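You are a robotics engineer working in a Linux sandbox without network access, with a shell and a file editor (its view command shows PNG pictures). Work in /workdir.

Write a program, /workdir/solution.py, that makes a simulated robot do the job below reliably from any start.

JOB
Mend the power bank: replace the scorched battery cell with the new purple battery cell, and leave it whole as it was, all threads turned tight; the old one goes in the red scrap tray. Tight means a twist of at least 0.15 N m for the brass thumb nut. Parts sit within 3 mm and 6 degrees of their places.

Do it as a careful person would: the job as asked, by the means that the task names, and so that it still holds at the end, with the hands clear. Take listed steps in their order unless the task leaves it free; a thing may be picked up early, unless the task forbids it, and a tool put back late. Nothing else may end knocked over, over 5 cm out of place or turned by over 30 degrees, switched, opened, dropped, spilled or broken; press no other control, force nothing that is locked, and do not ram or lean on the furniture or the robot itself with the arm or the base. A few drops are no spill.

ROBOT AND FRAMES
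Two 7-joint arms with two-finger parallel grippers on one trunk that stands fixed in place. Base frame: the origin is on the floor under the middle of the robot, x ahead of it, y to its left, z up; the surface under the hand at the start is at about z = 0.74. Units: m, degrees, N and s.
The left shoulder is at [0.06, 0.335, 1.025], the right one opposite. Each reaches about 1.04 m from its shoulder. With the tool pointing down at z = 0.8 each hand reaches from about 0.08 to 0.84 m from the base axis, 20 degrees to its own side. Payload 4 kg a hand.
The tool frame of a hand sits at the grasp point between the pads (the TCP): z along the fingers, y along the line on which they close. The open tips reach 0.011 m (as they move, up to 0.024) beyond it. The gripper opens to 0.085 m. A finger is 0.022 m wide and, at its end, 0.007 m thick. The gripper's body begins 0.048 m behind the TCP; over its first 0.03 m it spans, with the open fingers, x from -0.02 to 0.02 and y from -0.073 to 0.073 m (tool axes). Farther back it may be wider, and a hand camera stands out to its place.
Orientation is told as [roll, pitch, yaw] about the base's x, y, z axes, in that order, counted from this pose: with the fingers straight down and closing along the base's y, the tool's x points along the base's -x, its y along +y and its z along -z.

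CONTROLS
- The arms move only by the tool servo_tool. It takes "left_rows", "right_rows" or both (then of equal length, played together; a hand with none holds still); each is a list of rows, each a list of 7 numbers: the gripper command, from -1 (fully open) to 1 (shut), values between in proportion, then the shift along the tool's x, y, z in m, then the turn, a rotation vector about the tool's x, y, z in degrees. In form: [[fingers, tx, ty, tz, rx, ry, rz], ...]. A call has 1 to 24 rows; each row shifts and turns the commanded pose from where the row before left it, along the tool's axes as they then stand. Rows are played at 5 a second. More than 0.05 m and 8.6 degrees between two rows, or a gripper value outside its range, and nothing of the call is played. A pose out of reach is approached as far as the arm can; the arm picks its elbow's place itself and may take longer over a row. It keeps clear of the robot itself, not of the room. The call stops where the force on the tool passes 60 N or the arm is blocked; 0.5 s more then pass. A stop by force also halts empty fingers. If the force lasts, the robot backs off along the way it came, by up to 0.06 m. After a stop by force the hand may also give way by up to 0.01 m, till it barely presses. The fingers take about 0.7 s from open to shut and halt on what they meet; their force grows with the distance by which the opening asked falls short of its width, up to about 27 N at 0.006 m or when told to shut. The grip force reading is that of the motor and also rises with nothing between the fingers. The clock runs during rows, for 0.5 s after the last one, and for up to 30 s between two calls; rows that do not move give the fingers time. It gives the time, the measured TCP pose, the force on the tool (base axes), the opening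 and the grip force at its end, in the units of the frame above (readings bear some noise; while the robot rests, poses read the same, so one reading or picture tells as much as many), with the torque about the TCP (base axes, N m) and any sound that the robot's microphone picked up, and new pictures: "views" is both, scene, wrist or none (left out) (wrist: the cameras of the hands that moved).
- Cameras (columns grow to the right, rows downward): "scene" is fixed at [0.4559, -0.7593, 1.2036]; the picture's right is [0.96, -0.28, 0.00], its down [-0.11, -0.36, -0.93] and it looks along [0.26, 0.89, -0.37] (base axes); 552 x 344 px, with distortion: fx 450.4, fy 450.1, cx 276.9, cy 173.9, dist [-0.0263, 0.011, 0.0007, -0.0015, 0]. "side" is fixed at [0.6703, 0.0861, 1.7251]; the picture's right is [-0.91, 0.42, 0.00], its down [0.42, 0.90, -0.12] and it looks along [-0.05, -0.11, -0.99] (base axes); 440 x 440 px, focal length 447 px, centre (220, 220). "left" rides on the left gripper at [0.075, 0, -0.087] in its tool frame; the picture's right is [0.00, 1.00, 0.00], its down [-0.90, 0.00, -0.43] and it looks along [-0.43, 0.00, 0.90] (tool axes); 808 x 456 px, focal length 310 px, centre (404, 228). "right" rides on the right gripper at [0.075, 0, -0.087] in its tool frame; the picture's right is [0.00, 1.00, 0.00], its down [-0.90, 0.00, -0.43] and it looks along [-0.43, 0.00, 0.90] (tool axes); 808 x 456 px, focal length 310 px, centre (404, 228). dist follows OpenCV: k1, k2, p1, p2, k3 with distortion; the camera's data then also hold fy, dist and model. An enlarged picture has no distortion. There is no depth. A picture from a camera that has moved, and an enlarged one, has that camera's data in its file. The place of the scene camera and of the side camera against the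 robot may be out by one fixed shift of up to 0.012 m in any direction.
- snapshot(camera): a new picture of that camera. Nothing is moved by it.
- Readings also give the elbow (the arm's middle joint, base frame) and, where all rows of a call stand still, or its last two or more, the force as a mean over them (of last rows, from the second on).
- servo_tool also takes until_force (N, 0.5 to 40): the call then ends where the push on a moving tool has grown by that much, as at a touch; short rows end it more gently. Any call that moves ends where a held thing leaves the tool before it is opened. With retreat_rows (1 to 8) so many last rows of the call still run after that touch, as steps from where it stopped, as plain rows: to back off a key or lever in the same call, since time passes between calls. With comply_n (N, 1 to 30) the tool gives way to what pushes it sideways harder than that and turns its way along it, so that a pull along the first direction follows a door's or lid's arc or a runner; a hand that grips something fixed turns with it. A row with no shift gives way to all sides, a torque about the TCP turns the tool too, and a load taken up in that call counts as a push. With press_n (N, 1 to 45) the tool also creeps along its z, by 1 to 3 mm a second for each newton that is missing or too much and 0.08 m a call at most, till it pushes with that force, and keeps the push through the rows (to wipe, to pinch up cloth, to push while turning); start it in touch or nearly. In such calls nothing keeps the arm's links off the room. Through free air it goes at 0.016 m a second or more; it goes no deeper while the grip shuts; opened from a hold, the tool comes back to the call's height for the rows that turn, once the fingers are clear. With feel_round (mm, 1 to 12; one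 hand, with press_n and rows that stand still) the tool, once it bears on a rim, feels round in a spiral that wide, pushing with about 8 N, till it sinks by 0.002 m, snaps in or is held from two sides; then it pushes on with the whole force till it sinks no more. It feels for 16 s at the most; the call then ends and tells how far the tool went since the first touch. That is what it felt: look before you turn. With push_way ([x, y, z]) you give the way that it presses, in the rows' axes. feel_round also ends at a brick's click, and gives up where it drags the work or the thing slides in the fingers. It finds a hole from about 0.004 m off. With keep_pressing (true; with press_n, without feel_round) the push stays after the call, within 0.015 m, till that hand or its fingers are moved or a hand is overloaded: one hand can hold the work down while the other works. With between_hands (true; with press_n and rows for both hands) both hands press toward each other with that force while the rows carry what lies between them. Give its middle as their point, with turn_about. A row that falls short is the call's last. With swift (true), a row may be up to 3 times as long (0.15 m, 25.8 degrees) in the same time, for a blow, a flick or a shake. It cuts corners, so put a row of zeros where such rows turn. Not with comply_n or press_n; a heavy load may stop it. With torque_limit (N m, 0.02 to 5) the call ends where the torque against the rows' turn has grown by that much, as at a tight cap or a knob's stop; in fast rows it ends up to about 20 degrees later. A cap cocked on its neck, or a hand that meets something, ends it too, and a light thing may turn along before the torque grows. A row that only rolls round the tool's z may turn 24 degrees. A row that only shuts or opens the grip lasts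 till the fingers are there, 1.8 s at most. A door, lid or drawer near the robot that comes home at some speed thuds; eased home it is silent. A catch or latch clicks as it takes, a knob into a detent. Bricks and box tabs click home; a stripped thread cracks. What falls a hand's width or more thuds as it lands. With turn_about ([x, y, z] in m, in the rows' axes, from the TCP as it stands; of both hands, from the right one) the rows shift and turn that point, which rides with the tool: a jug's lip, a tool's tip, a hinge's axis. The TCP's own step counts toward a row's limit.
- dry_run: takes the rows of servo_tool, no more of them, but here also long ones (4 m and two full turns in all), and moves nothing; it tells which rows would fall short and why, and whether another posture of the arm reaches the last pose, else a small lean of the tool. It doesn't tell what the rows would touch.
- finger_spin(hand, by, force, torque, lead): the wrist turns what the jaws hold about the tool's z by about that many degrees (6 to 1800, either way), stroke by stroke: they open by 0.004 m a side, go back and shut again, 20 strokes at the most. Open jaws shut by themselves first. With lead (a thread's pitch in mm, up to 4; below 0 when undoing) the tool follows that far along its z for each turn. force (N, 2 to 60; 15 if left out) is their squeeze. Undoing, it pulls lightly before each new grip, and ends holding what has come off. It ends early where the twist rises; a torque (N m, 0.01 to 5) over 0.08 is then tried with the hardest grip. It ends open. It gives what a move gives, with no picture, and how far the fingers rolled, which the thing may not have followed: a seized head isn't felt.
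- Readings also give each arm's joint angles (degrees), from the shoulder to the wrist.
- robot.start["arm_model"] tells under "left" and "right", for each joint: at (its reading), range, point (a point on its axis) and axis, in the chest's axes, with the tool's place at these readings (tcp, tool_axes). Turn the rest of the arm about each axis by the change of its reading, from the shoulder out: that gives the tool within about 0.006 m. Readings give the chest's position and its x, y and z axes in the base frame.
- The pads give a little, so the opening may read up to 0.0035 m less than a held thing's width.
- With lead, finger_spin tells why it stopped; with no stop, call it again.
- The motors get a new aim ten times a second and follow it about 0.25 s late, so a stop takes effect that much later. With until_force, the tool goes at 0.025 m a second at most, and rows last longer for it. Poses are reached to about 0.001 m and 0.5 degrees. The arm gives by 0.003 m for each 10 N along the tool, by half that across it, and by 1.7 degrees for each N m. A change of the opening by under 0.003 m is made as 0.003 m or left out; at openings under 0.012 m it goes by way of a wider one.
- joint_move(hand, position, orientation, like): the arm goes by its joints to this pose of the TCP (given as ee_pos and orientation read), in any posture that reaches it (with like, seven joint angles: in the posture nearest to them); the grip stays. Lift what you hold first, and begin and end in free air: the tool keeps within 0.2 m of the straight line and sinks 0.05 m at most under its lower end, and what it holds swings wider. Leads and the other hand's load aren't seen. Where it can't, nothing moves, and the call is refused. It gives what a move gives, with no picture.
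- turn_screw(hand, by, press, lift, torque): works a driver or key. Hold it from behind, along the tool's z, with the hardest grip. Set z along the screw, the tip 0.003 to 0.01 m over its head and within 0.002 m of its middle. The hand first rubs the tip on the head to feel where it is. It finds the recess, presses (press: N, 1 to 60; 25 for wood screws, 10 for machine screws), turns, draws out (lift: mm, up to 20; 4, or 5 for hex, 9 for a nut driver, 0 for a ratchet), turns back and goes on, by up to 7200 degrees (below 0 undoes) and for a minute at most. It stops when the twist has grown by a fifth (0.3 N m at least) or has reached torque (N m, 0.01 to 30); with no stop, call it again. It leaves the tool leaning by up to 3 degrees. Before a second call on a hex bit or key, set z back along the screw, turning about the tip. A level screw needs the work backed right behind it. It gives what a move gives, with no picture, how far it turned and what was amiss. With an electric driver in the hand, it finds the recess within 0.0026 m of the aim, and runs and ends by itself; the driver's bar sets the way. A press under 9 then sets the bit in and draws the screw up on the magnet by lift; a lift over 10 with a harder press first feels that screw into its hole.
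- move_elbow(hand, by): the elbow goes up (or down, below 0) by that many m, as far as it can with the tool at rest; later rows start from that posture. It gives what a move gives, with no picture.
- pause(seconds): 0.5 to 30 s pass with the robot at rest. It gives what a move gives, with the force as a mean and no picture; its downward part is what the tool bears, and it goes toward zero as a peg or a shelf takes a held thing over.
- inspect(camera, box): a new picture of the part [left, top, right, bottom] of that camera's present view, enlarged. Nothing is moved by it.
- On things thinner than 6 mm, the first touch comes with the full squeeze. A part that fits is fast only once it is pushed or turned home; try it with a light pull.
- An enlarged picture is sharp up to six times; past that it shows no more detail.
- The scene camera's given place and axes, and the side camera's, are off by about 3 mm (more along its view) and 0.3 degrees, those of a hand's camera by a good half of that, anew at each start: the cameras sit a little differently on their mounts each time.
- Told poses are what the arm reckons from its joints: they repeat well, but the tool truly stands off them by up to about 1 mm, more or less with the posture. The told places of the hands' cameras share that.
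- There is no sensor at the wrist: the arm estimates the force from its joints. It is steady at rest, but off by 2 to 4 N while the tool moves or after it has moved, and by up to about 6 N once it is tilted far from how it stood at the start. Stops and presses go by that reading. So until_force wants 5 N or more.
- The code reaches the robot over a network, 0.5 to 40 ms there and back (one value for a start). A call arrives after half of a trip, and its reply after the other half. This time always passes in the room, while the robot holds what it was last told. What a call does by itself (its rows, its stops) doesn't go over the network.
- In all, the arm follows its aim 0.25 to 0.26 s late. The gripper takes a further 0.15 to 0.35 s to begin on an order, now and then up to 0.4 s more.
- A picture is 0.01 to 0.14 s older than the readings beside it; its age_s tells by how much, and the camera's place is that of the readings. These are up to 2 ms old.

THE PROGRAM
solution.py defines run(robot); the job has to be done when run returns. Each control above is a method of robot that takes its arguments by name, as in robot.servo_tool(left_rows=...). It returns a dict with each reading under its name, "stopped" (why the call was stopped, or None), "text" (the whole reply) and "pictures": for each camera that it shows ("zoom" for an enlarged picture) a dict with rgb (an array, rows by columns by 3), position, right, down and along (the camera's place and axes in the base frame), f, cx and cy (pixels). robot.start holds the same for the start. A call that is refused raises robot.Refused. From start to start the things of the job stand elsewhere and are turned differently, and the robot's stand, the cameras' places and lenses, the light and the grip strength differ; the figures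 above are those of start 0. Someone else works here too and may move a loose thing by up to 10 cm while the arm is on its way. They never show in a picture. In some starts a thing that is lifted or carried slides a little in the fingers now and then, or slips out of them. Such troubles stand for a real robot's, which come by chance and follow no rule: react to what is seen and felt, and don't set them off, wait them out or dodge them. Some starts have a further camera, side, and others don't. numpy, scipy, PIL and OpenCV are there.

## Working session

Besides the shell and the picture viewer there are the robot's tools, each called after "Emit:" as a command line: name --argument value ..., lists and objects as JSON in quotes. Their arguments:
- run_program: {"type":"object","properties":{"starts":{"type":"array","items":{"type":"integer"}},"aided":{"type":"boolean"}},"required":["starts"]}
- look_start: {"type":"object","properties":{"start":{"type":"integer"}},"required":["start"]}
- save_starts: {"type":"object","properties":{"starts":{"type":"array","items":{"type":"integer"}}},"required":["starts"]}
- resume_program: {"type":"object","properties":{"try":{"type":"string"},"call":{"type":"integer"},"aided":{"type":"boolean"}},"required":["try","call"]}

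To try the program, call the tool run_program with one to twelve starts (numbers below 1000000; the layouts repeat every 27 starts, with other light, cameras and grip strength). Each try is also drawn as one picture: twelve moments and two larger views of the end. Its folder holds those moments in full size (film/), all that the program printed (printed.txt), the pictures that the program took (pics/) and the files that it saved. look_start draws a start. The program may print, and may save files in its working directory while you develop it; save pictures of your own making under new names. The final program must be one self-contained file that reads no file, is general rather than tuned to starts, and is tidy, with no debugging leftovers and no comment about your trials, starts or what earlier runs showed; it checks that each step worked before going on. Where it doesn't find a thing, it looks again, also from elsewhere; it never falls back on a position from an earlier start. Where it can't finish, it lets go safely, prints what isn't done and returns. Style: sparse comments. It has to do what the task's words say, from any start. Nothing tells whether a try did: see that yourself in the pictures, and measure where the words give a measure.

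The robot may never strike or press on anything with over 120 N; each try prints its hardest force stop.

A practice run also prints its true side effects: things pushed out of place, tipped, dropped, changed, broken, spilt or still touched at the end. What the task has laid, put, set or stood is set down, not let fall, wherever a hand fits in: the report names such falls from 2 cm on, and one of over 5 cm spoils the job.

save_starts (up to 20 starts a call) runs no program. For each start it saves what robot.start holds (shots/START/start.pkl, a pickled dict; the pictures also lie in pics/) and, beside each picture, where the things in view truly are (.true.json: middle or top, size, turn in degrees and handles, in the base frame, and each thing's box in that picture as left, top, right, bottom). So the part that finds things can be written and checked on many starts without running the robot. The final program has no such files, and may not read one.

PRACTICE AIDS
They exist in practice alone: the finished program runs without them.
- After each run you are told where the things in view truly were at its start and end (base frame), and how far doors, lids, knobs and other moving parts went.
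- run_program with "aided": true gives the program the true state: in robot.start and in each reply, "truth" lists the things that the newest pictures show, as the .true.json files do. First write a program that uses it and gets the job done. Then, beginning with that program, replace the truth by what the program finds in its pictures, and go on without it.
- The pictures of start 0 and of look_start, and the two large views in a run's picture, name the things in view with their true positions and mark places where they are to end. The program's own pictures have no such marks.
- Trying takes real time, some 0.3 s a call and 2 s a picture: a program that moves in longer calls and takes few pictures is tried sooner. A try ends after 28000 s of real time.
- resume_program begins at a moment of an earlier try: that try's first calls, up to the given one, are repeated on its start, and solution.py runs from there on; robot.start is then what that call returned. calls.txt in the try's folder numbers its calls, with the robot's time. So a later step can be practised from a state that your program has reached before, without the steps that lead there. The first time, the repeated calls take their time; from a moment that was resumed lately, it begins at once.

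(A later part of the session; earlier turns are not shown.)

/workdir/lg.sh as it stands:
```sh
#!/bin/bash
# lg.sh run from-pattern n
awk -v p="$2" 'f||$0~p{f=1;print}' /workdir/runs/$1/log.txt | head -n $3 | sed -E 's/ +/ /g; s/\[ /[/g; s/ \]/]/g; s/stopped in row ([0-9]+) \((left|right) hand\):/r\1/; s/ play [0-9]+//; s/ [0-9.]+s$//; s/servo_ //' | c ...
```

```bash
cd /workdir && cat src/h_job.py
```

```text
# ---------------------------------------------------------------- handling parts

HOVER = 50
NUDGES = ((0, 0), (0, 0), (0, 0.9), (0, -0.9), (0.9, 0), (-0.9, 0))


class Handling(Bench):
    def merit(self, hand, tool, opening, part):
        """How well a hand fits in at a part: at most 8, below 0 where it does not."""
        if not hand.can_work_at(tool):
            return -np.inf
        points = np.vstack([apply(tool @ shift(z=-back), hand_points(opening)) for back in (0, 10, 25, HOVER)])
        bank = [self.bank, *(p for p in self.parts if p.seated)] if part.seated else []
        gap = min(self.room(points, part, *bank), self.room_behind(points, part))
        return min(gap, 8) - 3 * max(2 - gap, 0) - 40 * max(hand.stretch(tool) - 0.66, 0) - hand.stretch(tool)

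    def choose_grip(self, part, grips):
        """The best grip with its merit; the merit is below 0 if none of them is free."""
        best, choice = (-np.inf, None), (-np.inf, None)
        for grip in sorted(grips, key=lambda g: g.cost):
            if 8 - grip.cost < best[0]:
                break
            merit = self.merit(grip.hand, part.pose @ grip.tool, grip.opening, part)
            if merit - grip.cost > best[0]:
                best, choice = (merit - grip.cost, grip), (merit, grip)
        return choice

    def close_on(self, part, grips):
        """Look at a part from close by and shut the fingers on it. Returns the grip."""
        grip = self.choose_grip(part, grips)[1]
        if grip is None:
            raise Failed(f"the {part.name} is out of reach")
        hand = grip.hand
        hand.open(grip.opening)
        self.travel(hand, part.pose @ grip.tool @ shift(z=-HOVER))
        thing = self.bank if part.seated and part not in self.nuts else part
        before = part.pose
        view = hand.look(thing.pose[:3, 3], thing.span + 45) if thing.span < 150 else hand.look()
        if not self.sight(thing, [view]):
            raise Setback(f"the {thing.name} is not where it was")
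        if part in self.nuts:
            part.pose = part.pose @ turn(Z, yaw_of(inv(part.pose) @ before))
        tool = part.pose @ grip.tool
        hand.settle(tool @ shift(z=-25))
        if hand.feel(tool) and distance(hand.pose, tool) > 1.5 and hand.feel(tool, 9) and distance(hand.pose, tool) > 4:
            raise Setback(f"something is in the fingers' way at the {part.name}")
        hand.shut()
        if abs(hand.gap - grip.width) > 3:
            raise Setback(f"the fingers missed the {part.name}")
        return grip

    def pick(self, part, grips):
        grip = self.close_on(part, grips)
        grip.hand.take(part, grip)
        grip.hand.held = part.tidy(grip.hand.held, -Z)
        return grip.hand

    def let_go(self, hand):
        if hand.opening == 0:
            hand.open(min(hand.grip.opening if hand.load else round(hand.gap) + 10, WIDE_OPEN))
        hand.bracing = False
        if hand.aim[2, 3] < MAT_Z + 0.09:
            hand.rise(HOVER)

    def set_down(self, hand, T):
        """Put the held part down at a pose and see that it lies there."""
        part, tool = hand.load, T @ inv(hand.held)
        self.travel(hand, at_least(raised(tool, 12), self.passing_height(hand, tool, tool)))
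        if hand.lower(tool) > 8:
            raise Setback(f"something is in the way of the {part.name}")
        self.let_go(hand)
        self.spots.pop(part, None)
        self.note(part, pose(np.r_[part.pose[:2, 3], T[2, 3]], T[:3, :3]))
        view = hand.look(part.pose[:3, 3], part.span + 45) if part.span < 150 else hand.look()
        if not self.sight(part, [view]):
            part.astray = True
            raise Setback(f"the {part.name} does not lie where it was put")

    def plan_places(self):
        waiting = [p for p in (self.cover, self.retainer, self.board, *self.nuts) if p.seated]
        self.spots = {}
        self.spots = self.arrange(waiting, *self.surroundings())[1]

    def park(self, hand, later=()):
        """Put the held part on a free place of the mat, from where one of the later grips can take it."""
        part = hand.load
        grip = hand.grip._replace(tool=inv(hand.held))
        planned = self.spots.pop(part, None)
        if planned and not later and hand.can_work_at(planned[0] @ grip.tool):
            return self.set_down(hand, planned[0])
        things, zones = self.surroundings()
        maps = self.room_map(things), self.room_map(things + zones)
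        rows = np.vstack([self.places(part, [grip, other], *maps) - (other.cost, 0, 0, 0) for other in later or [grip]])
        if not len(rows):
            raise Failed(f"there is no room for the {part.name}")
        self.set_down(hand, self.on_mat(part, rows[rows[:, 0].argmax()]))

    def fetch(self, part, seat):
        """Pick a part up so that it can be put at a pose; one that lies awkwardly is first laid on the mat."""
        def fitting():
            return [g for g in part.grips(self.hands) if g.hand.can_work_at(seat() @ g.tool)]

        if self.choose_grip(part, fitting())[0] < 0:
            hand = self.pick(part, part.awkward_grips(self.hands))
            self.park(hand, fitting())
        return self.pick(part, fitting())

    def line_up(self, hand):
        """Hold the part beside its seat, and measure both in the same pictures."""
        part = hand.load
        entry = raised(self.bank.pose @ part.seat @ inv(hand.held), part.travel + 8)
        beside = pose(-self.bank.pose[:3, 0] * (part.shape.bounds()[1][0] + 25 * MM)) @ entry
        self.travel(hand, at_least(beside, self.passing_height(hand, beside, entry)))
        middle = (apply(hand.pose, (0.025 * (part.span > 150), 0, 0.02)) + (self.bank.pose @ part.seat)[:3, 3]) / 2
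        views = [hand.look(), hand.look(middle, np.clip(1.5 * part.span, 70, 130))]
        closing = np.abs(hand.held[1, :3]) > 0.7
        slack = spread(np.where(closing, 1, 4), np.where(closing, 6, 1.5) + 10 * Z * (part in self.nuts))
        T, score = fit(part.shape, part.pose, views[::-1], 7, 15 if part in self.nuts else 3, slack)
        if score < SURE:
            raise Setback(f"the {part.name} does not sit well in the fingers")
        hand.held = part.tidy(inv(hand.pose) @ T, -Z)
        part.pose = hand.pose @ hand.held
        if not self.sight(self.bank, views):
            raise Setback("the bank is not where it was")

    def put_back(self, hand):
        part = hand.load
        for nudge in NUDGES:
            self.line_up(hand)
            tool = self.bank.pose @ shift(*nudge) @ part.seat @ inv(hand.held)
            hand.move(at_least(tool, hand.aim[2, 3]), raised(tool, part.travel + 6))
            hand.settle(raised(tool, part.travel + 2.5))
            short = hand.lower(tool)
            if part is self.new_cell and short < 12:
                short = min(hand.lower(tool, (20, 40)), 0)
            if short < 2:
                self.let_go(hand)
                part.seated = True
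                return self.place_bank(self.bank.pose)
        raise Setback(f"the {part.name} does not go into its place")

    def off_seat(self, part, hand):
        """How far (mm) the part is seen from its seat at its worst corner."""
        views = [hand.look(), hand.look(part.pose[:3, 3], np.clip(1.5 * part.span, 70, 130))]
        T, score = fit(part.shape, part.pose, views[::-1], 6, 4, LOOSE)
        if score < SURE or not self.sight(self.bank, views):
            return np.inf
        corners = part.shape.corners()
        return np.linalg.norm(apply(part.tidy(T), corners) - apply(part.pose, corners), axis=1).max() / MM


# ---------------------------------------------------------------- the job

STROKE = 300
READY_POSTURE = [0, 30, 0, 80, 0, 70, 0]


class Job(Handling):
    def get_ready(self):
        for hand in self.hands:
            hand.call("joint_move", hand=hand.name, position=self.rest_pose(hand)[:3, 3].tolist(),
                      orientation=[0, 0, 180], like=READY_POSTURE)
        for hand in self.hands:
            for x, y in ((0.7, 0.2), (0.75, 0.1), (0.65, 0.3), (0.75, 0.35)):
                self.travel(hand, tool_pose((x, y * hand.side, 1.0), 180, np.radians(-25) * Y))
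                if hand.calibrate():
                    break
        for thing in (self.mat, self.bank, self.tray, self.new_cell):
            self.find(thing)
        self.find(self.cradle, needed=False)

    def review(self):
        """See where everything is now."""
        self.last_survey = None
        things = [t for t in (self.bank, self.tray, self.cradle, *self.parts) if t.pose is not None and not t.seated]
        view = self.survey(self.mat.pose[:3, 3])[1]
        for thing in [t for t in things if t.astray or not self.sight(t, [view])]:
            self.find(thing, needed=thing is not self.cradle)
        self.spots = {}

    def recover(self):
        for hand in self.hands:
            if not hand.load:
                self.let_go(hand)
        for hand in self.hands:
            if hand.load:
                self.park(hand)
        if self.new_cell.pose is not None:
            self.review()

    # ------------------------------------------------------------ nuts

    def hold_nut(self, nut):
        """One hand steadies the bank by its cover, the other grips the nut."""
        worker = self.worker_for(nut)
        self.close_on(self.cover, [Grip(0.1 * abs(lean + 5), worker.other,
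                                        self.cover.tool(180 - 90 * worker.side, lean, along=-85 * worker.side),
                                        self.cover.width, self.cover.opening) for lean in (0, -5, -10)])
        worker.other.bracing = True
        return self.close_on(nut, nut.grips([worker]))

    def run_nut(self, hand, nut, degrees):
        """Turn the nut along the free part of its thread in long strokes, clockwise above 0."""
        way, left = np.sign(degrees), abs(degrees)
        while left > 1:
            stroke = min(left, STROKE / 2 + way * (hand.yaw() - hand.easy_yaw))
            hand.twirl(way * stroke, PITCH)
            left -= stroke
            hand.open(nut.opening)
            hand.twirl(-way * min(STROKE, left + STROKE / 2))
            hand.shut()

    def spin(self, hand, degrees, **options):
        reply = hand.call("finger_spin", hand=hand.name, by=degrees, lead=np.sign(degrees) * PITCH, **options)
        hand.opening = round(hand.gap) if hand.gap > hand.grip.width + 4 else 0
        return reply

    def unscrew(self, nut):
        if nut.seated:
            if not self.spots:
                self.plan_places()
            grip = self.hold_nut(nut)
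            hand, hand.grip = grip.hand, grip
            if nut.untouched:
                nut.untouched = False
                self.run_nut(hand, nut, -360 * (THREAD_LENGTH / PITCH - 0.8))
            for _ in range(5):
                self.spin(hand, -720)
                if hand.opening == 0:
                    break
            if hand.opening or hand.feel(raised(hand.aim, 14), 12):
                raise Setback("the nut does not come off")
            hand.take(nut, grip)
            self.let_go(hand.other)
            self.park(hand)
        else:
            self.take_off(nut)

    def screw_on(self, nut):
        end = np.sign(nut.seat[1, 3])

        def on_stud():
            nut.seat = shift(y=end * STUD_Y, z=NUT_Z + THREAD_LENGTH) @ turn(Z, yaw_of(inv(self.bank.pose) @ nut.pose))
            return self.bank.pose @ nut.seat

        fresh = not nut.seated
        if fresh:
            self.put_back(self.fetch(nut, on_stud))
        grip = self.hold_nut(nut)
        hand, hand.grip = grip.hand, grip
        if fresh:
            self.run_nut(hand, nut, 360 * (THREAD_LENGTH / PITCH - 1.6))
        tight = any("torque asked for" in (self.spin(hand, 1080, torque=0.25)["stopped"] or "") for _ in range(3))
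        self.let_go(hand)
        nut.seat = shift(y=end * STUD_Y, z=NUT_Z)
        self.place_bank(self.bank.pose)
        down = self.nut_is_down(hand, nut)
        self.let_go(hand.other)
        if not (tight and down):
            raise Setback("the nut is not tight yet")

    def nut_is_down(self, hand, nut):
        views = [hand.look(nut.pose[:3, 3], 70), hand.look()]
        T, score = fit(nut.shape, nut.pose, views[:1], 5, 15, spread(4, (0.5, 0.5, 15)))
        return score >= SURE and self.sight(self.bank, views[::-1]) and distance(T, nut.pose) < 2.5

    # ------------------------------------------------------------ cover, board and retainer

    def take_off(self, part):
        if part.seated and not self.spots:
            self.plan_places()
        if part.seated or self.bank.outline().gap_to(apply(inv(self.bank.pose) @ part.pose, part.shape.skin())).min() < 0.012:
            grips = part.grips(self.hands)
            if part in self.spots:
                grips = [g for g in grips if g.hand.can_work_at(self.spots[part][0] @ g.tool)] or grips
            was_seated = part.seated
            hand = self.pick(part, grips)
            if was_seated:
                hand.rise(part.travel + 2, stride=5)
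            self.park(hand)

    def put_on(self, part):
        if not part.seated:
            hand = self.fetch(part, lambda: self.bank.pose @ part.seat)
            self.put_back(hand)
            if part is not self.cover and self.off_seat(part, hand) > 3.5:
                part.seated, part.astray = False, True
                raise Setback(f"the {part.name} does not sit right")

    # ------------------------------------------------------------ cells

    def find_scorched_cell(self):
        hand, view = self.survey(self.bank.pose[:3, 3], 0.2)
        if not self.sight(self.bank, [view]):
            raise Setback("the bank is not where it was")
        wrapper = np.array([(x, y, CELL_Z + 7) for x in (-4, -2, 2, 4) for y in range(-18, 19, 3)]) * MM
        purple = [view.share("purple", apply(self.bank.pose @ shift(y=slot), wrapper)) for slot in SLOTS]
        if sorted(purple)[1] < 2 * min(purple) + 0.2:
            raise Setback("no cell stands out as scorched")
        slot = SLOTS[np.argmin(purple)]
        self.filled = tuple(s for s in SLOTS if s != slot)
        self.bank.shape = base_shape(self.filled)
        self.old_cell.seat = self.new_cell.seat = shift(y=slot, z=CELL_Z)
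        self.old_cell.seated = True
        self.place_bank(self.bank.pose)

    def press_bank(self, hand):
        """Hold the bank down by its rim, with the fingers astride the cell next to the scorched one."""
        def tool():
            return (self.bank.pose @ shift(y=self.old_cell.seat[1, 3] / MM + 55 * hand.side, z=PLATE_Z)
                    @ turn(Z, 180 - 90 * hand.side) @ DOWN @ turn(Y, 42) @ shift(x=11, z=-tip_reach(29)))

        hand.open(29)
        self.travel(hand, raised(tool(), HOVER))
        if not self.sight(self.bank, [hand.look()]):
            raise Setback("the bank is not where it was")
        hand.settle(raised(tool(), 22))
        if hand.lower(tool()) > 4:
            raise Setback("the fingers do not get down to the bank's rim")
        hand.rise(-4, stride=2)
        hand.bracing = True

    def pull_cell(self):
        cell = self.old_cell
        hand = self.right if cell.seat[1, 3] < 0 else self.left
        self.retire(hand)
        self.press_bank(hand.other)
        self.pick(cell, [Grip(0.1 * abs(lean), hand, cell.tool(180 + 90 * hand.side, lean), cell.width, cell.opening)
                         for lean in (-6, -12, -18)])
        try:
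            hand.rise(cell.travel + 3, stride=2.5)
        except Setback:
            hand.open(cell.opening)
            cell.astray = True
            raise
        self.let_go(hand.other)
        self.retire(hand.other)
        return hand

    def place_in_tray(self, hand, held):
        """The best pose for the scorched cell in the tray, or None."""
        cell, best = self.old_cell, (0, None)
        for y, yaw, roll in itertools.product((0, -10, 10, -18, 18), range(0, 360, 15), (0, -7, 7, -14, 14)):
            T = self.tray.pose @ shift(y=y, z=4 + cell.rest_z) @ turn(Z, yaw) @ turn(Y, roll)
            if hand.can_work_at(T @ inv(held)):
                gap = self.room(np.vstack([apply(T, cell.shape.skin()), apply(T @ inv(held), hand_points(cell.opening))]), cell)
                merit = min(gap, 8) - 0.1 * abs(roll) - 0.02 * abs(y) - 0.004 * abs(attitude(T @ inv(held))[0] - 180)
                best = max(best, (merit, T), key=lambda b: b[0])
        return best[1]

    def scrap_cell(self):
        cell = self.old_cell
        if not cell.seated and (np.abs((inv(self.tray.pose) @ cell.pose)[:3, 3]) < (0.03, 0.05, 0.02)).all():
            return
        grips = [g for g in cell.grips(self.hands, (0, -12, 12)) if self.place_in_tray(g.hand, inv(g.tool)) is not None]
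        hand = self.pull_cell() if cell.seated else self.pick(cell, grips or cell.awkward_grips(self.hands))
        T = self.place_in_tray(hand, hand.held)
        if T is None:
            self.park(hand, grips)
            raise Setback("the scorched cell needs another grip to reach the tray")
        self.travel(hand, raised(T @ inv(hand.held), 45))
        if not self.sight(self.tray, [hand.look()]):
            raise Setback("the tray is not where it was")
        T = self.place_in_tray(hand, hand.held)
        if T is None:
            raise Setback("the tray is out of reach")
        self.set_down(hand, T)

    def load_cell(self):
        cell = self.new_cell
        if not cell.seated:
            hand = self.fetch(cell, lambda: self.bank.pose @ cell.seat)
            self.put_back(hand)
            if self.off_seat(cell, hand) > 3:
                cell.seated, cell.astray = False, True
                raise Setback("the new cell does not sit right")

    # ------------------------------------------------------------ the whole

    def steps(self):
        inner = [self.cover, self.board, self.retainer]
        return [("look round", self.get_ready),
                *[("take a nut off", functools.partial(self.unscrew, nut)) for nut in self.nuts],
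                *[(f"take the {p.name} off", functools.partial(self.take_off, p)) for p in inner],
                ("find the scorched cell", self.find_scorched_cell),
                ("put the scorched cell in the tray", self.scrap_cell),
                ("put the new cell in", self.load_cell),
                *[(f"put the {p.name} back", functools.partial(self.put_on, p)) for p in inner[::-1]],
                *[("screw a nut on tight", functools.partial(self.screw_on, nut)) for nut in self.nuts]]

    def attempt(self, step):
        for tried in range(6):
            try:
                if tried:
                    self.recover()
                return step()
            except Setback as setback:
                print("Setback:", setback)
        raise Failed("too many setbacks")

    def stand_back(self):
        """Put down what is held and take the hands away."""
        for hand in sorted(self.hands, key=lambda h: h.load is not None):
            try:
                if hand.load:
                    self.park(hand)
            except (Setback, Failed):
                hand.feel(raised(hand.aim, -250))
            self.let_go(hand)
            self.retire(hand)


def run(robot):
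    job = Job(robot)
    steps = job.steps()
    try:
        while steps:
            job.attempt(steps[0][1])
            steps.pop(0)
        print("Done: the new cell is in, the bank is shut tight and the scorched cell lies in the tray.")
    except Failed as reason:
        print(f"Stopped: {reason}. Not done:", "; ".join(name for name, _ in steps))
    try:
        job.stand_back()
    except Setback as setback:
        print("The hands may not be clear:", setback)
```

```bash
cd /workdir && ls runs/014_start5 && ./lg.sh 014_start5 ">> load_cell" 130 190
```

```text
calls.txt
film
film.png
fits.pkl
log.txt
pics
printed.txt
solution.py
[233 532.9] >> load_cell
[233 532.9] >> choose_grip new cell
[233 532.9] grip 7.4 right [-0. -0. 18.7 180. 0. -90.] 28
[233 532.9] >> close_on new cell
[233 532.9] >> choose_grip new cell
[233 532.9] grip 7.4 right [-0. -0. 18.7 180. 0. -90.] 28
[234 533.9] R 1 [440.2 -400.1 979.3] [-0.2, 0.3, -179.8] F [2.4, -2.1, 1.3] gap 29.3 q7 19.2 
[235 536.8] L 11 [441.1 400.9 981.] [-0.1, 0.3, 180.0] F [1.4, 1.1, 1.7] gap 28.1 q7 3.5 
[236 540.5] R 15 [652.2 -218.6 825.] [-0.1, -0.5, 83.2] F [1.7, -0.2, 1.3] gap 29.3 q7 -84.6 
[237 540.5] fit#52 new cell pic [30] score 0.06 [650.39 -221.63 756.78 3.55 -0.04 7.08] moved [-1.36 -2.08 1.44 3.5 -0.03 14.26] ERR [9.4 -29.6 2.8] yaw -10.9 tilt 68
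[237 540.5] !! close_on the new cell is not where it was
[237 540.5] !! load_cell the new cell is not where it was
[237 540.5] >> recover
[238 542.0] R 4 [652.2 -218.8 875.7] [-0.1, -0.5, 83.2] F [1.9, 0.0, 0.8] gap 29.3 q7 -86.4 
[238 542.0] >> review
[239 545.6] R 15 [440.2 -400.2 979.2] [0.0, 0.5, -179.8] F [1.9, -0.2, 0.0] gap 29.3 q7 18.5 
[240 548.5] L 12 [629.3 35.3 982.4] [5.7, 10.1, -179.5] F [-1.3, 0.1, 4.0] gap 28.1 q7 -36.5 
[241 550.2] L 1 [629.5 35.9 982.7] [5.8, 10.2, -179.5] F [-0.4, 0.4, 3.4] gap 84.6 q7 -36.5 
[242 550.2] fit#53 bank pic [31] score 0.70 [653.32 10.17 744.74 0.05 -0.06 0.43] moved [-1.35 0.77 1.29 -0.08 -0.25 0.52] ERR [-0.7 0.1 -0.8] yaw 0.4 tilt 0
[242 550.2] fit#54 tray pic [31] score 0.74 [735.72 198.85 745.54 -0.14 0.05 0.09] moved [-1.39 -1.61 -0.29 -0.23 -0.07 0.01] ERR [-1.3 -1.1 0.] yaw 0.1 tilt 0
[242 550.2] fit#55 cradle pic [31] score 0.98 [724.82 -191.07 743.08 -0.06 0.03 0.18] moved [1.41 -0.39 -0.19 -0.03 0.01 0.14] ERR [-0.2 -1.1 -1.4] yaw 0.2 tilt 0
[242 550.2] fit#56 cover pic [31] score 0.98 [577.15 -78.36 742.6 -0.09 -0.08 -0.04] moved [-0.5 0.07 -0.59 0.12 -0.08 0.05] ERR [-0.9 -0.3 -1.9] yaw -0.0 tilt 0
[242 550.2] fit#57 retainer pic [31] score 1.00 [589.22 177.59 742.93 -0.18 0.07 -0.22] moved [-1.1 0.66 -0.04 -0.08 0.06 -0.07] ERR [-0.8 -0.4 -2.1] yaw -0.2 tilt 0
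[242 550.2] fit#58 board pic [31] score 0.98 [718.75 41.34 744.04 -0.08 0.28 0.] moved [-0.35 0.18 0.52 -0.02 -0.04 -0.23] ERR [-1.2 0.3 -0.8] yaw 0.0 tilt 0
[242 550.2] fit#59 nut pic [31] score 0.88 [717.94 -101.96 743.21 -0.15 0.1 0.79] moved [0.87 -0.01 0.04 -0.01 -0. 2.19] ERR [-1. 0.1 -1.3] yaw 24.8 tilt 0
[242 550.2] fit#60 nut pic [31] score 0.84 [654.38 200.7 743.03 -0.1 0.11 8.84] moved [0.25 -0.63 -0.06 -0.01 0.01 6.94] ERR [-1.6 -0.3 -1.5] yaw 31.8 tilt 0
[242 550.2] fit#61 scorched cell pic [31] score 0.80 [736.05 195.64 761.6 2.84 0.05 -151.17] moved [3.09 1.04 2.19 0.95 0.01 -1.29] ERR [-1.9 -3.4 3.6] yaw -1.2 tilt 0
[242 550.2] fit#62 new cell pic [31] score 0.22 [646.21 -208.12 754.83 0.07 -0.02 9.01] moved [-7.2 10.8 -0.51 0.02 -0. 16.19] ERR [5.2 -16.1 0.8] yaw -9.0 tilt 68
[242 550.2] >> find new cell
[243 555.5] L 12 [442.5 400.3 980.7] [0.1, -0.1, 180.0] F [1.2, 1.3, 3.9] gap 84.6 q7 3.1 
[244 557.8] R 8 [612. -228.3 982.8] [-2.5, 12.1, 179.8] F [3.6, -0.6, 0.1] gap 29.3 q7 0.0 
[245 559.4] R 1 [612.7 -228.4 982.5] [-2.6, 12.1, 179.7] F [3.6, -0.9, -0.2] gap 85.0 q7 0.0 
[246 559.4] fit#63 new cell pic [32] score 0.75 [639.9 -192.37 754.3 0.01 0. 18.05] moved [-15.42 25.64 0.3 0.01 0. 25.23] ERR [-1.1 -0.4 0.3] yaw 0.0 tilt 68
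[246 559.4] fit#64 new cell pic [32] score 0.75 [639.92 -192.4 754.56 0.01 0. 18.06] moved [0.01 -0.03 0.27 0.01 0. 0.01] ERR [-1.1 -0.4 0.6] yaw 0.1 tilt 68
[247 559.4] fit#65 new cell pic [33] score 0.68 [640.04 -192.32 755.15 2.58 -0.8 18.07] moved [0.14 0.04 0.59 2.56 -0.8 0.01] ERR [-1. -0.3 1.1] yaw 0.1 tilt 68
[247 559.4] >> load_cell
[247 559.4] >> choose_grip new cell
[247 559.4] grip 7.4 right [-0. -0. 18.7 180. 0. -90.] 28
[247 559.4] >> close_on new cell
[247 559.4] >> choose_grip new cell
[247 559.4] grip 7.4 right [-0. -0. 18.7 180. 0. -90.] 28
[248 564.5] R 1 [612.7 -228.4 982.5] [-2.6, 12.1, 179.7] F [3.6, -0.8, -0.1] gap 27.7 q7 0.0 
[249 567.5] R 12 [640.7 -194.3 823.7] [-0.4, -2.4, 108.4] F [2.6, 0.2, 1.2] gap 27.7 q7 -62.9 
[250 567.5] fit#66 new cell pic [34] score 0.58 [640.97 -192.69 756.66 -1.7 0. 18.] moved [0.76 -0.57 1.54 -4.27 -0. -0.1] ERR [-0. -0.7 2.7] yaw 0.0 tilt 68
[251 568.8] R 3 [640.4 -190. 800.] [-0.3, 1.7, 108.5] F [2.1, 0.7, 0.9] gap 27.7 q7 -65.4 
[252 569.7] R 2 [640.7 -191.7 801.2] [-0.3, 1.8, 107.9] F [2.5, 0.3, 0.4] gap 27.7 q7 -65.7 
[253 570.6] R 2 [640.8 -191.7 800.3] [0.1, 1.4, 107.9] F [2.8, -0.3, 0.9] gap 27.7 q7 -65.6 
[254 571.5] R 2 [640.9 -191.6 800.4] [0.4, 1.8, 108.0] F [2.1, -0.5, 0.4] gap 27.7 q7 -66.1 
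[255 573.6] R 8 {'until_force': 6} [640.6 -192. 775.3] [0.4, 1.8, 108.0] F [2.9, -0.3, 1.5] gap 27.7 q7 -65.5 
[256 575.0] R 1 [640.6 -192. 775.3] [0.4, 1.8, 108.0] F [2.9, -0.3, 1.5] gap 18.3 q7 -65.5 
[256 575.0] >> put_back right
[256 575.0] >> line_up right
[257 576.3] R 4 [641.1 -192.7 822.6] [0.2, 1.8, 108.0] F [1.3, 0.0, 0.7] gap 18.3 q7 -66.7 
[258 579.6] R 13 [619.7 9.6 809.9] [-0.1, 0.2, 90.6] F [2.0, 1.0, 0.4] gap 18.3 q7 -103.4 
[260 579.6] fit#67 new cell pic [36, 35] score 0.77 [619.85 9.7 790.37 0.35 -0.1 0.62] moved [0.11 0.17 -0.83 0.55 -0. 0.02] ERR [-0.2 -0.3 1.4] yaw 0.6 tilt 68
[260 579.6] fit#68 bank pic [35, 36] score 0.71 [654.18 11.68 744.83 0.01 -0.07 0.27] moved [0.88 1.51 0.09 -0.04 -0.01 -0.16] ERR [0.2 1.7 -0.7] yaw 0.3 tilt 0
[260 579.6] held [-0.11 0.02 19.53 -180. -0.55 -90.02] nominal [-0. -0. 18.7 180. 0. -90.]
[261 582.1] R 7 [654.3 11. 802.] [0.2, 0.8, 90.3] F [2.4, 0.8, 1.3] gap 18.3 q7 -106.6 
[262 583.3] R 3 [654.3 10.9 797.7] [0.2, 0.8, 90.2] F [3.0, 1.0, 1.6] gap 18.3 q7 -106.5 
[263 584.2] R 2 [654. 11.7 799.9] [-0.1, 0.4, 90.2] F [2.5, -0.6, 0.9] gap 18.3 q7 -106.3 
[263 584.2] >> lower
[264 585.2] R 9 {'until_force': 6} [654.1 11.8 796.5] [0.0, 0.4, 90.3] F [2.2, -0.7, 1.3] gap 18.3 q7 -106.2 r3 TOUCH 
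[265 587.2] R 9 {'until_force': 9} [654.6 11.6 785.6] [-0.3, 0.6, 90.2] F [2.5, 0.3, 0.5] gap 18.3 q7 -106.1 r8 TOUCH 
[265 587.2] -> lower 8.231353678580966
[265 587.2] >> lower
[266 589.1] R 7 {'until_force': 20} [654.3 11.5 785.5] [-0.5, 0.6, 90.1] F [1.7, -0.3, 1.4] gap 18.3 q7 -106.2 r7 TOUCH 
[267 591.2] R 8 {'until_force': 40} [655.4 13.2 775.3] [-0.1, 0.2, 90.3] F [-2.5, -2.4, 19.5] gap 17.9 q7 -106.2 
[267 591.2] -> lower -2.06864632141901
[268 593.1] R 1 [655.4 13.2 775.3] [-0.1, 0.2, 90.3] F [2.3, 0.5, 1.5] gap 27.7 q7 -106.2 
[269 594.5] R 4 [654.2 11.8 810.8] [0.5, 0.4, 90.3] F [1.5, 0.4, 0.6] gap 27.7 q7 -107.2 
[269 594.5] >> off_seat new cell right
[271 594.5] fit#69 new cell pic [38, 37] score 0.35 [656.26 10.89 757.88 -2.25 -0.09 -0.65] moved [2.09 -0.8 0.04 -2.26 -0.02 -0.91] ERR [1.3 -0.1 -7.1] yaw -0.7 tilt 69
[271 594.5] -> off_seat inf
[271 594.5] !! load_cell the new cell does not sit right
[271 594.5] >> recover
[272 595.9] R 4 [654.8 11.6 860.6] [0.5, 0.4, 90.3] F [2.4, 0.9, -1.7] gap 27.7 q7 -108.7 
[272 595.9] >> review
[273 599.4] R 14 [441.7 -401.2 980.5] [-0.2, -0.4, -179.9] F [1.8, -0.8, -0.9] gap 27.7 q7 17.4 
[274 603.1] L 12 [630.8 36.6 984.4] [6.0, 10.5, -179.4] F [-1.2, 0.3, 1.7] gap 84.6 q7 -36.8 
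[275 603.1] fit#70 bank pic [39] score 0.69 [654.25 11.17 744.8 -0.01 -0.21 0.47] moved [0.06 -0.52 -0.04 -0.02 -0.14 0.2] ERR [-0.8 0.2 -0.7] yaw 0.5 tilt 0
[275 603.1] fit#71 tray pic [39] score 0.80 [736.06 199.02 745.94 -0.22 -0. 0.12] moved [0.33 0.16 0.41 -0.08 -0.05 0.03] ERR [-0.9 -0.9 0.4] yaw 0.1 tilt 0
[275 603.1] fit#72 cradle pic [39] score 1.00 [725.06 -191.04 742.71 -0.07 0.05 0.08] moved [0.24 0.04 -0.37 -0.01 0.02 -0.09] ERR [0.1 -1. -1.8] yaw 0.1 tilt 0
[275 603.1] fit#73 cover pic [39] score 0.98 [577.39 -78.02 742.55 -0.06 -0.14 -0.05] moved [0.24 0.34 -0.05 0.03 -0.06 -0.01] ERR [-0.7 -0. -1.9] yaw -0.1 tilt 0
[275 603.1] fit#74 retainer pic [39] score 1.00 [589.54 177.98 743.11 -0.17 0.12 -0.24] moved [0.32 0.39 0.18 0.02 0.05 -0.02] ERR [-0.5 -0. -1.9] yaw -0.2 tilt 0
[275 603.1] fit#75 board pic [39] score 0.99 [718.72 41.66 744.41 0.01 0.27 0.29] moved [-0.03 0.32 0.37 0.09 -0.01 0.29] ERR [-1.3 -0.3 -0.4] yaw 0.3 tilt 0
[275 603.1] fit#76 nut pic [39] score 0.88 [718.15 -101.63 743.25 -0.16 0.1 1.48] moved [0.21 0.33 0.04 -0.01 -0. 0.69] ERR [-0.8 0.4 -1.3] yaw 25.5 tilt 0
[275 603.1] fit#77 nut pic [39] score 0.84 [654.76 201.18 743.04 -0.09 0.12 11.01] moved [0.45 0.41 0.01 0.01 -0. 2.17] ERR [-1.2 0.2 -1.5] yaw 34.0 tilt 0
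[275 603.1] fit#78 scorched cell pic [39] score 0.80 [736.34 195.62 762.47 3.28 0.02 -151.52] moved [-0.25 0.2 0.86 0.44 0. -0.34] ERR [-1.7 -3.4 4.5] yaw -1.5 tilt 0
[275 603.1] >> find new cell
[275 603.1] fit#79 new cell pic [39] score 0.69 [653.09 9.63 754.27 0.01 -0. 2.25] moved [-1.08 -2.05 0.27 0.01 -0. 1.98] ERR [-1.9 -1.4 -10.7] yaw 2.2 tilt 69
[275 603.1] fit#80 new cell pic [39] score 0.75 [654.12 9.64 754.4 0.01 0. 0.66] moved [1.03 -0.03 0.14 0. 0. -1.58] ERR [-0.9 -1.4 -10.6] yaw 0.7 tilt 69
[276 603.1] fit#81 new cell pic [40] score 0.58 [654.56 9.87 757.37 0.53 -0. 1.56] moved [0.44 0.23 2.97 0.52 -0. 0.9] ERR [-0.4 -1.1 -7.6] yaw 1.6 tilt 69
[276 603.1] >> load_cell
[276 603.1] >> put_on retainer
[276 603.1] >> choose_grip retainer
[276 603.1] grip 7.4 left [0. 0. 24.31 180. 0. 90.] 35
[276 603.1] >> close_on retainer
[276 603.1] >> choose_grip retainer
[276 603.1] grip 7.4 left [0. 0. 24.31 180. 0. 90.] 35
[277 609.7] L 1 [629.9 35.4 983.2] [6.0, 10.5, -179.4] F [-1.3, 0.9, 2.3] gap 34.7 q7 -36.9 
[278 613.0] L 14 [591.3 178.4 818.1] [-0.2, -0.1, -90.3] F [-0.9, -0.6, 4.2] gap 34.7 q7 -105.3 
[279 613.0] fit#82 retainer pic [41] score 1.00 [590.59 177.61 743.4 0.04 0.12 -0.2] moved [1.06 -0.37 0.29 0.2 0. 0.05] ERR [0.6 -0.4 -1.6] yaw -0.2 tilt 0
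[280 614.4] L 3 [591.4 178.9 793.3] [-0.2, -0.1, -90.4] F [0.9, 0.6, 2.6] gap 34.7 q7 -105.1 
[281 615.3] L 2 [591.2 176.3 793.4] [-0.2, -0.1, -89.9] F [0.2, 0.6, 2.5] gap 34.7 q7 -105.7 
[282 616.2] L 2 [590.4 177.4 792.4] [0.1, 0.4, -90.4] F [1.1, -1.4, 1.7] gap 34.7 q7 -105.6 
[283 617.1] L 2 [591.4 178.4 792.8] [-0.2, -0.1, -90.4] F [-0.8, -1.7, 4.6] gap 34.7 q7 -105.1 
[284 619.2] L 8 {'until_force': 6} [590.9 178.6 767.6] [-0.2, -0.1, -90.4] F [-0.5, 2.4, 4.8] gap 34.7 q7 -104.9 
[285 620.3] L 1 [591.3 178.5 768.3] [-0.1, -0.1, -89.9] F [0.9, 1.7, 5.1] gap 24.2 q7 -105.3 
[285 620.3] >> put_back left
[285 620.3] >> line_up left
[286 621.6] L 4 [590.7 177.9 806.4] [-0.2, -0.1, -89.9] F [0.0, 0.7, 1.5] gap 24.2 q7 -105.1 
[287 623.9] L 9 [617.8 11.4 811.9] [0.1, -0.2, -89.5] F [0.7, 3.7, 4.4] gap 24.2 q7 -119.1 
[289 623.9] fit#83 retainer pic [43, 42] score 0.62 [617.85 11.01 788.03 -0.37 -0.24 0.51] moved [0. -0.3 0.44 -0.17 -0.14 0.01] ERR [-0.2 0. -1.] yaw 0.5 tilt 1
[289 623.9] fit#84 bank pic [42, 43] score 0.61 [654.44 10.7 744.83 -0.09 -0.19 0.38] moved [0.19 -0.47 0.04 -0.08 0.03 -0.09] ERR [-0.6 -0.3 -0.7] yaw 0.4 tilt 0
[289 623.9] held [0.05 0.23 23.87 -179.86 -0.17 89.99] nominal [0. 0. 24.31 180. 0. 90.]
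[290 626.5] L 7 [654.7 11.7 809.4] [-0.2, 0.0, -89.5] F [-1.5, 1.3, 3.4] gap 24.2 q7 -117.6 
[291 627.6] L 3 [654.9 11.5 805.6] [-0.2, 0.0, -89.5] F [-0.4, 0.3, 3.5] gap 24.2 q7 -117.6 
[292 628.5] L 2 [655. 11.5 806.] [-0.2, 0.0, -89.5] F [-0.4, 0.2, 3.6] gap 24.2 q7 -117.6 
[293 629.4] L 2 [653.4 10.9 805.9] [0.5, 0.2, -89.5] F [-0.1, 0.8, 2.2] gap 24.2 q7 -117.9 
[294 630.3] L 2 [654.4 10.5 805.9] [-0.2, -0.1, -90.0] F [-0.6, 0.6, 2.2] gap 24.2 q7 -117.2 
[294 630.3] >> lower
[295 631.3] L 7 {'until_force': 6} [654.4 10.9 803.4] [-0.2, 0.0, -90.0] F [0.0, 0.7, 4.3] gap 24.2 q7 -117.1 r3 TOUCH 
[296 632.5] L 7 {'until_force': 9} [655.5 10.7 803.3] [0.0, 0.1, -89.9] F [1.1, 0.2, 4.0] gap 24.2 q7 -117.2 r3 TOUCH 
[296 632.5] -> lower 11.99496146552581
[296 632.5] >> line_up left
[297 633.6] L 3 [654.1 10.9 808.9] [0.0, 0.1, -89.9] F [-0.8, 0.0, 2.3] gap 24.2 q7 -117.3 
[298 635.1] L 4 [616.2 10.6 811.4] [0.0, 0.0, -89.4] F [1.2, 1.2, 0.6] gap 24.2 q7 -119.1 
[300 635.1] fit#85 retainer pic [45, 44] score 0.62 [616.2 10.26 787.46 0.13 -0.27 0.61] moved [-0.01 -0.03 -0.07 0.31 -0.13 -0.] ERR [0.2 -0.7 -1.5] yaw 0.6 tilt 1
[300 635.1] fit#86 bank pic [44, 45] score 0.65 [654.84 10.62 743.65 -0.02 -0.15 0.54] moved [0.39 -0.08 -1.18 0.07 0.03 0.17] ERR [-0.2 -0.4 -1.8] yaw 0.5 tilt 0
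[300 635.1] held [0.11 0.39 23.94 -179.73 0.13 89.99] nominal [0. 0. 24.31 180. 0. 90.]
```

```bash
cd /workdir && awk '/>> put_on retainer/{f=1} f' runs/014_start5/log.txt | grep -E "lower |TOUCH|!!|held|fit#.* (bank|retainer)" | sed -E 's/ +/ /g; s/\[ /[/g; s/ \]/]/g; s/stopped in row ([0-9]+) \((left|right) hand\):/r\1/; s/ [0-9.]+s$//; s/servo_ //' | cut -c1-170 | head -60; cat runs/014_start5/printed.txt | tail -20
```

```text
[279 613.0] fit#82 retainer pic [41] play 9 score 1.00 [590.59 177.61 743.4 0.04 0.12 -0.2] moved [1.06 -0.37 0.29 0.2 0. 0.05] ERR [0.6 -0.4 -1.6] yaw -0.2 tilt 0
[289 623.9] fit#83 retainer pic [43, 42] play 7 score 0.62 [617.85 11.01 788.03 -0.37 -0.24 0.51] moved [0. -0.3 0.44 -0.17 -0.14 0.01] ERR [-0.2 0. -1.] yaw 0.5 tilt 1
[289 623.9] fit#84 bank pic [42, 43] play 9 score 0.61 [654.44 10.7 744.83 -0.09 -0.19 0.38] moved [0.19 -0.47 0.04 -0.08 0.03 -0.09] ERR [-0.6 -0.3 -0.7] yaw 0.4 tilt 0
[289 623.9] held [0.05 0.23 23.87 -179.86 -0.17 89.99] nominal [0. 0. 24.31 180. 0. 90.]
[295 631.3] L 7 {'until_force': 6} [654.4 10.9 803.4] [-0.2, 0.0, -90.0] F [0.0, 0.7, 4.3] gap 24.2 q7 -117.1 r3 TOUCH 
[296 632.5] L 7 {'until_force': 9} [655.5 10.7 803.3] [0.0, 0.1, -89.9] F [1.1, 0.2, 4.0] gap 24.2 q7 -117.2 r3 TOUCH 
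[296 632.5] -> lower 11.99496146552581
[300 635.1] fit#85 retainer pic [45, 44] play 7 score 0.62 [616.2 10.26 787.46 0.13 -0.27 0.61] moved [-0.01 -0.03 -0.07 0.31 -0.13 -0.] ERR [0.2 -0.7 -1.5] yaw 0.6 tilt 
[300 635.1] fit#86 bank pic [44, 45] play 9 score 0.65 [654.84 10.62 743.65 -0.02 -0.15 0.54] moved [0.39 -0.08 -1.18 0.07 0.03 0.17] ERR [-0.2 -0.4 -1.8] yaw 0.5 tilt 0
[300 635.1] held [0.11 0.39 23.94 -179.73 0.13 89.99] nominal [0. 0. 24.31 180. 0. 90.]
[306 642.5] L 7 {'until_force': 6} [655.7 10.2 803.6] [-0.2, -0.4, -89.4] F [0.9, -0.4, 4.1] gap 24.2 q7 -117.2 r3 TOUCH 
[307 643.6] L 7 {'until_force': 9} [655.8 10.2 803.3] [0.1, -0.1, -89.4] F [1.2, 2.9, 3.4] gap 24.2 q7 -117.4 r3 TOUCH 
[307 643.6] -> lower 13.108095451175416
[311 646.1] fit#87 retainer pic [47, 46] play 7 score 0.62 [616.91 10.6 786.01 0.1 0.14 0.63] moved [0.01 0.01 0.04 0.37 -0.1 0.03] ERR [-0.1 -0.4 -2.] yaw -0.4 tilt 0
[311 646.1] fit#88 bank pic [46, 47] play 9 score 0.66 [654.72 10.91 744.05 0.02 -0.21 0.45] moved [-0.11 0.29 0.4 0.04 -0.06 -0.1] ERR [-0.4 -0.1 -1.5] yaw 0.4 tilt 0
[311 646.1] held [0.14 0.54 23.89 -179.64 0.5 89.97] nominal [0. 0. 24.31 180. 0. 90.]
[317 653.4] L 7 {'until_force': 6} [655.2 12.5 803.5] [0.1, -0.7, -89.9] F [-0.3, 1.3, 1.9] gap 24.2 q7 -116.2 r2 TOUCH 
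[318 654.5] L 7 {'until_force': 9} [655.4 12.6 803.2] [0.2, -0.3, -89.4] F [0.5, 1.4, 4.0] gap 24.2 q7 -116.8 r3 TOUCH 
[318 654.5] -> lower 12.65762200781928
[322 657.0] fit#89 retainer pic [49, 48] play 7 score 0.62 [617.66 10.29 787.29 0.1 -0.07 0.22] moved [0.01 0.07 0.08 0.2 -0.11 -0.01] ERR [-0.3 -0.7 -1.7] yaw 0.2 tilt 0
[322 657.0] fit#90 bank pic [48, 49] play 9 score 0.64 [654.27 10.75 744.5 0.01 -0.21 0.5] moved [-0.45 -0.16 0.45 -0.01 0. 0.05] ERR [-0.8 -0.3 -1.] yaw 0.5 tilt 0
[322 657.0] held [0.17 0.55 23.81 -179.53 0.7 89.98] nominal [0. 0. 24.31 180. 0. 90.]
[328 664.3] L 7 {'until_force': 6} [654.6 10.2 803.2] [0.0, -0.8, -89.9] F [-0.7, 0.3, 4.5] gap 24.2 q7 -116.2 r2 TOUCH 
[329 665.6] L 7 {'until_force': 9} [654.5 10.2 802.9] [0.0, -0.3, -89.8] F [-0.8, 0.7, 3.8] gap 24.2 q7 -116.4 r4 TOUCH 
[329 665.6] -> lower 11.99622729770411
[333 668.0] fit#91 retainer pic [51, 50] play 7 score 0.65 [617.22 10.21 787.26 -0.11 0.21 0.84] moved [0.02 -0.01 -0.04 0.19 -0.12 0.02] ERR [0.2 -0.8 -0.7] yaw -0.2 til
[333 668.0] fit#92 bank pic [50, 51] play 9 score 0.59 [654.59 10.66 744.31 -0.02 -0.16 0.61] moved [0.32 -0.09 -0.19 -0.03 0.05 0.11] ERR [-0.5 -0.3 -1.2] yaw 0.6 tilt 0
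[333 668.0] held [0.21 0.64 23.84 -179.41 0.89 89.96] nominal [0. 0. 24.31 180. 0. 90.]
[339 675.5] L 7 {'until_force': 6} [656.8 10.7 803.3] [-0.8, -1.0, -89.2] F [-0.9, -0.4, 3.6] gap 24.2 q7 -116.1 r3 TOUCH 
[340 676.7] L 7 {'until_force': 9} [656.6 11. 802.9] [-0.6, -0.8, -89.2] F [1.0, 1.0, 2.8] gap 24.2 q7 -116.2 r3 TOUCH 
[340 676.7] -> lower 12.147491182447622
[344 679.2] fit#93 retainer pic [53, 52] play 7 score 0.62 [616.97 11.03 787.77 0.66 -0.25 0.43] moved [-0. 0.03 0.11 0.57 -0.06 -0.01] ERR [-0. -0. -1.2] yaw 0.4 tilt 1
[344 679.2] fit#94 bank pic [52, 53] play 9 score 0.62 [654.45 10.87 744.84 -0.02 -0.17 0.5] moved [-0.14 0.21 0.54 -0.01 -0.01 -0.11] ERR [-0.6 -0.1 -0.7] yaw 0.5 tilt 0
[344 679.2] held [0.23 0.84 23.72 -179.35 1.46 89.97] nominal [0. 0. 24.31 180. 0. 90.]
[350 686.9] L 7 {'until_force': 6} [654.1 11.9 803.2] [-0.4, -1.5, -89.3] F [1.3, 0.8, 2.9] gap 24.2 q7 -115.6 r3 TOUCH 
[351 688.1] L 7 {'until_force': 9} [654.5 12.1 803.1] [-0.6, -1.3, -89.5] F [0.6, 1.3, 3.7] gap 24.2 q7 -115.4 r3 TOUCH 
[351 688.1] -> lower 11.934107835273155
[351 688.1] !! put_back the retainer does not go into its place
[351 688.1] !! put_on the retainer does not go into its place
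[354 694.4] L 11 {'until_force': 6} [590.4 178.1 768.7] [-0.8, -1.9, -90.0] F [-0.3, 0.4, 5.6] gap 24.2 q7 -99.8 r9 TOUCH 
[355 695.9] L 6 {'until_force': 9} [590.4 178.1 768.7] [-0.6, -1.7, -90.0] F [-0.2, 0.9, 5.5] gap 24.2 q7 -99.9 r5 TOUCH 
[355 695.9] -> lower 3.4854372743038375
[358 698.3] fit#95 retainer pic [54] play 9 score 1.00 [590.04 176.07 743.24 -0.13 0.02 0.08] moved [-0.14 -1.09 1.74 0.02 0.02 0.06] ERR [0. -0.9 -1.8] yaw 0.1 tilt 0
[361 703.8] fit#96 bank pic [55] play 9 score 0.65 [654.45 11.25 745.33 0.05 -0.25 0.47] moved [-0. 0.38 0.48 0.08 -0.08 -0.03] ERR [-0.7 0.2 -0.2] yaw 0.5 tilt 0
[361 703.8] fit#100 retainer pic [55] play 9 score 1.00 [588.91 176.88 743.32 -0.15 0.08 0.03] moved [-1.13 0.81 0.08 -0.03 0.06 -0.05] ERR [-1.1 -0.1 -1.7] yaw 0.0 tilt 
[364 709.9] fit#105 retainer pic [56] play 9 score 1.00 [590.13 176.73 743.5 0.01 0.08 0.13] moved [1.22 -0.15 0.18 0.17 -0. 0.1] ERR [0.1 -0.3 -1.5] yaw 0.1 tilt 0
[374 720.8] fit#106 retainer pic [58, 57] play 7 score 0.62 [616.08 10.58 786.65 -0.18 -0.2 0.57] moved [-0.01 0.53 -0.34 -0.08 0. 0.17] ERR [0.1 -0.4 -1.3] yaw 0.6 tilt 
[374 720.8] fit#107 bank pic [57, 58] play 9 score 0.66 [654.93 10.5 743.62 0.17 -0.18 0.62] moved [0.47 -0.76 -1.71 0.12 0.07 0.15] ERR [-0.1 -0.6 -1.9] yaw 0.6 tilt 0
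[374 720.8] held [0. -0.56 24.65 180. -0.08 89.83] nominal [0. 0. 24.31 180. 0. 90.]
[380 728.4] L 7 {'until_force': 6} [655.3 10.5 803.9] [0.4, 0.4, -89.5] F [-0.3, -0.6, 2.0] gap 24.2 q7 -115.6 r4 TOUCH 
[381 729.6] L 7 {'until_force': 9} [655.5 9.9 804.2] [0.3, 0.0, -89.4] F [-0.6, -0.4, 2.9] gap 24.2 q7 -115.5 r3 TOUCH 
[381 729.6] -> lower 13.332416612631182
[385 732.0] fit#108 retainer pic [60, 59] play 7 score 0.68 [616.45 10.03 785.86 0.31 0.07 0.73] moved [0.01 0.02 0. 0.19 -0.03 -0.03] ERR [0.5 0. -1.1] yaw -0.3 tilt 0
[385 732.0] fit#109 bank pic [59, 60] play 9 score 0.67 [655. 10.37 743.54 0.17 -0.24 0.54] moved [0.06 -0.13 -0.08 0. -0.06 -0.07] ERR [-0.1 -0.7 -2.] yaw 0.5 tilt 0
[385 732.0] held [0.01 -0.5 24.64 -179.97 0.11 89.87] nominal [0. 0. 24.31 180. 0. 90.]
[391 739.6] L 7 {'until_force': 6} [655.8 9.3 803.9] [0.2, 0.1, -89.4] F [0.1, 1.6, 4.6] gap 24.2 q7 -115.4 r3 TOUCH 
[392 740.8] L 7 {'until_force': 9} [655.8 9. 803.7] [0.2, 0.0, -89.4] F [0.4, 1.3, 3.7] gap 24.2 q7 -115.3 r4 TOUCH 
[392 740.8] -> lower 12.918506852291344
[396 743.3] fit#110 retainer pic [62, 61] play 7 score 0.62 [616.34 10.9 784.97 0.77 -0.39 0.21] moved [0.01 0.01 0.11 0.56 -0.06 -0.03] ERR [0.3 -0.1 -1.] yaw 0.2 tilt 1
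[396 743.3] fit#111 bank pic [61, 62] play 9 score 0.65 [655.32 10.63 743.1 0.27 -0.23 0.59] moved [0.32 0.25 -0.44 0.1 0.01 0.05] ERR [0.2 -0.5 -2.4] yaw 0.6 tilt 0
Setback: the new cell is not where it was
Setback: the new cell does not sit right
Setback: the retainer does not go into its place
Setback: the retainer does not go into its place
Setback: the retainer does not go into its place
Setback: the retainer does not go into its place
Setback: the retainer does not go into its place
Setback: the retainer does not go into its place
Stopped: too many setbacks. Not done: put the retainer back; put the board back; put the cover back; screw a nut on tight; screw a nut on tight
```

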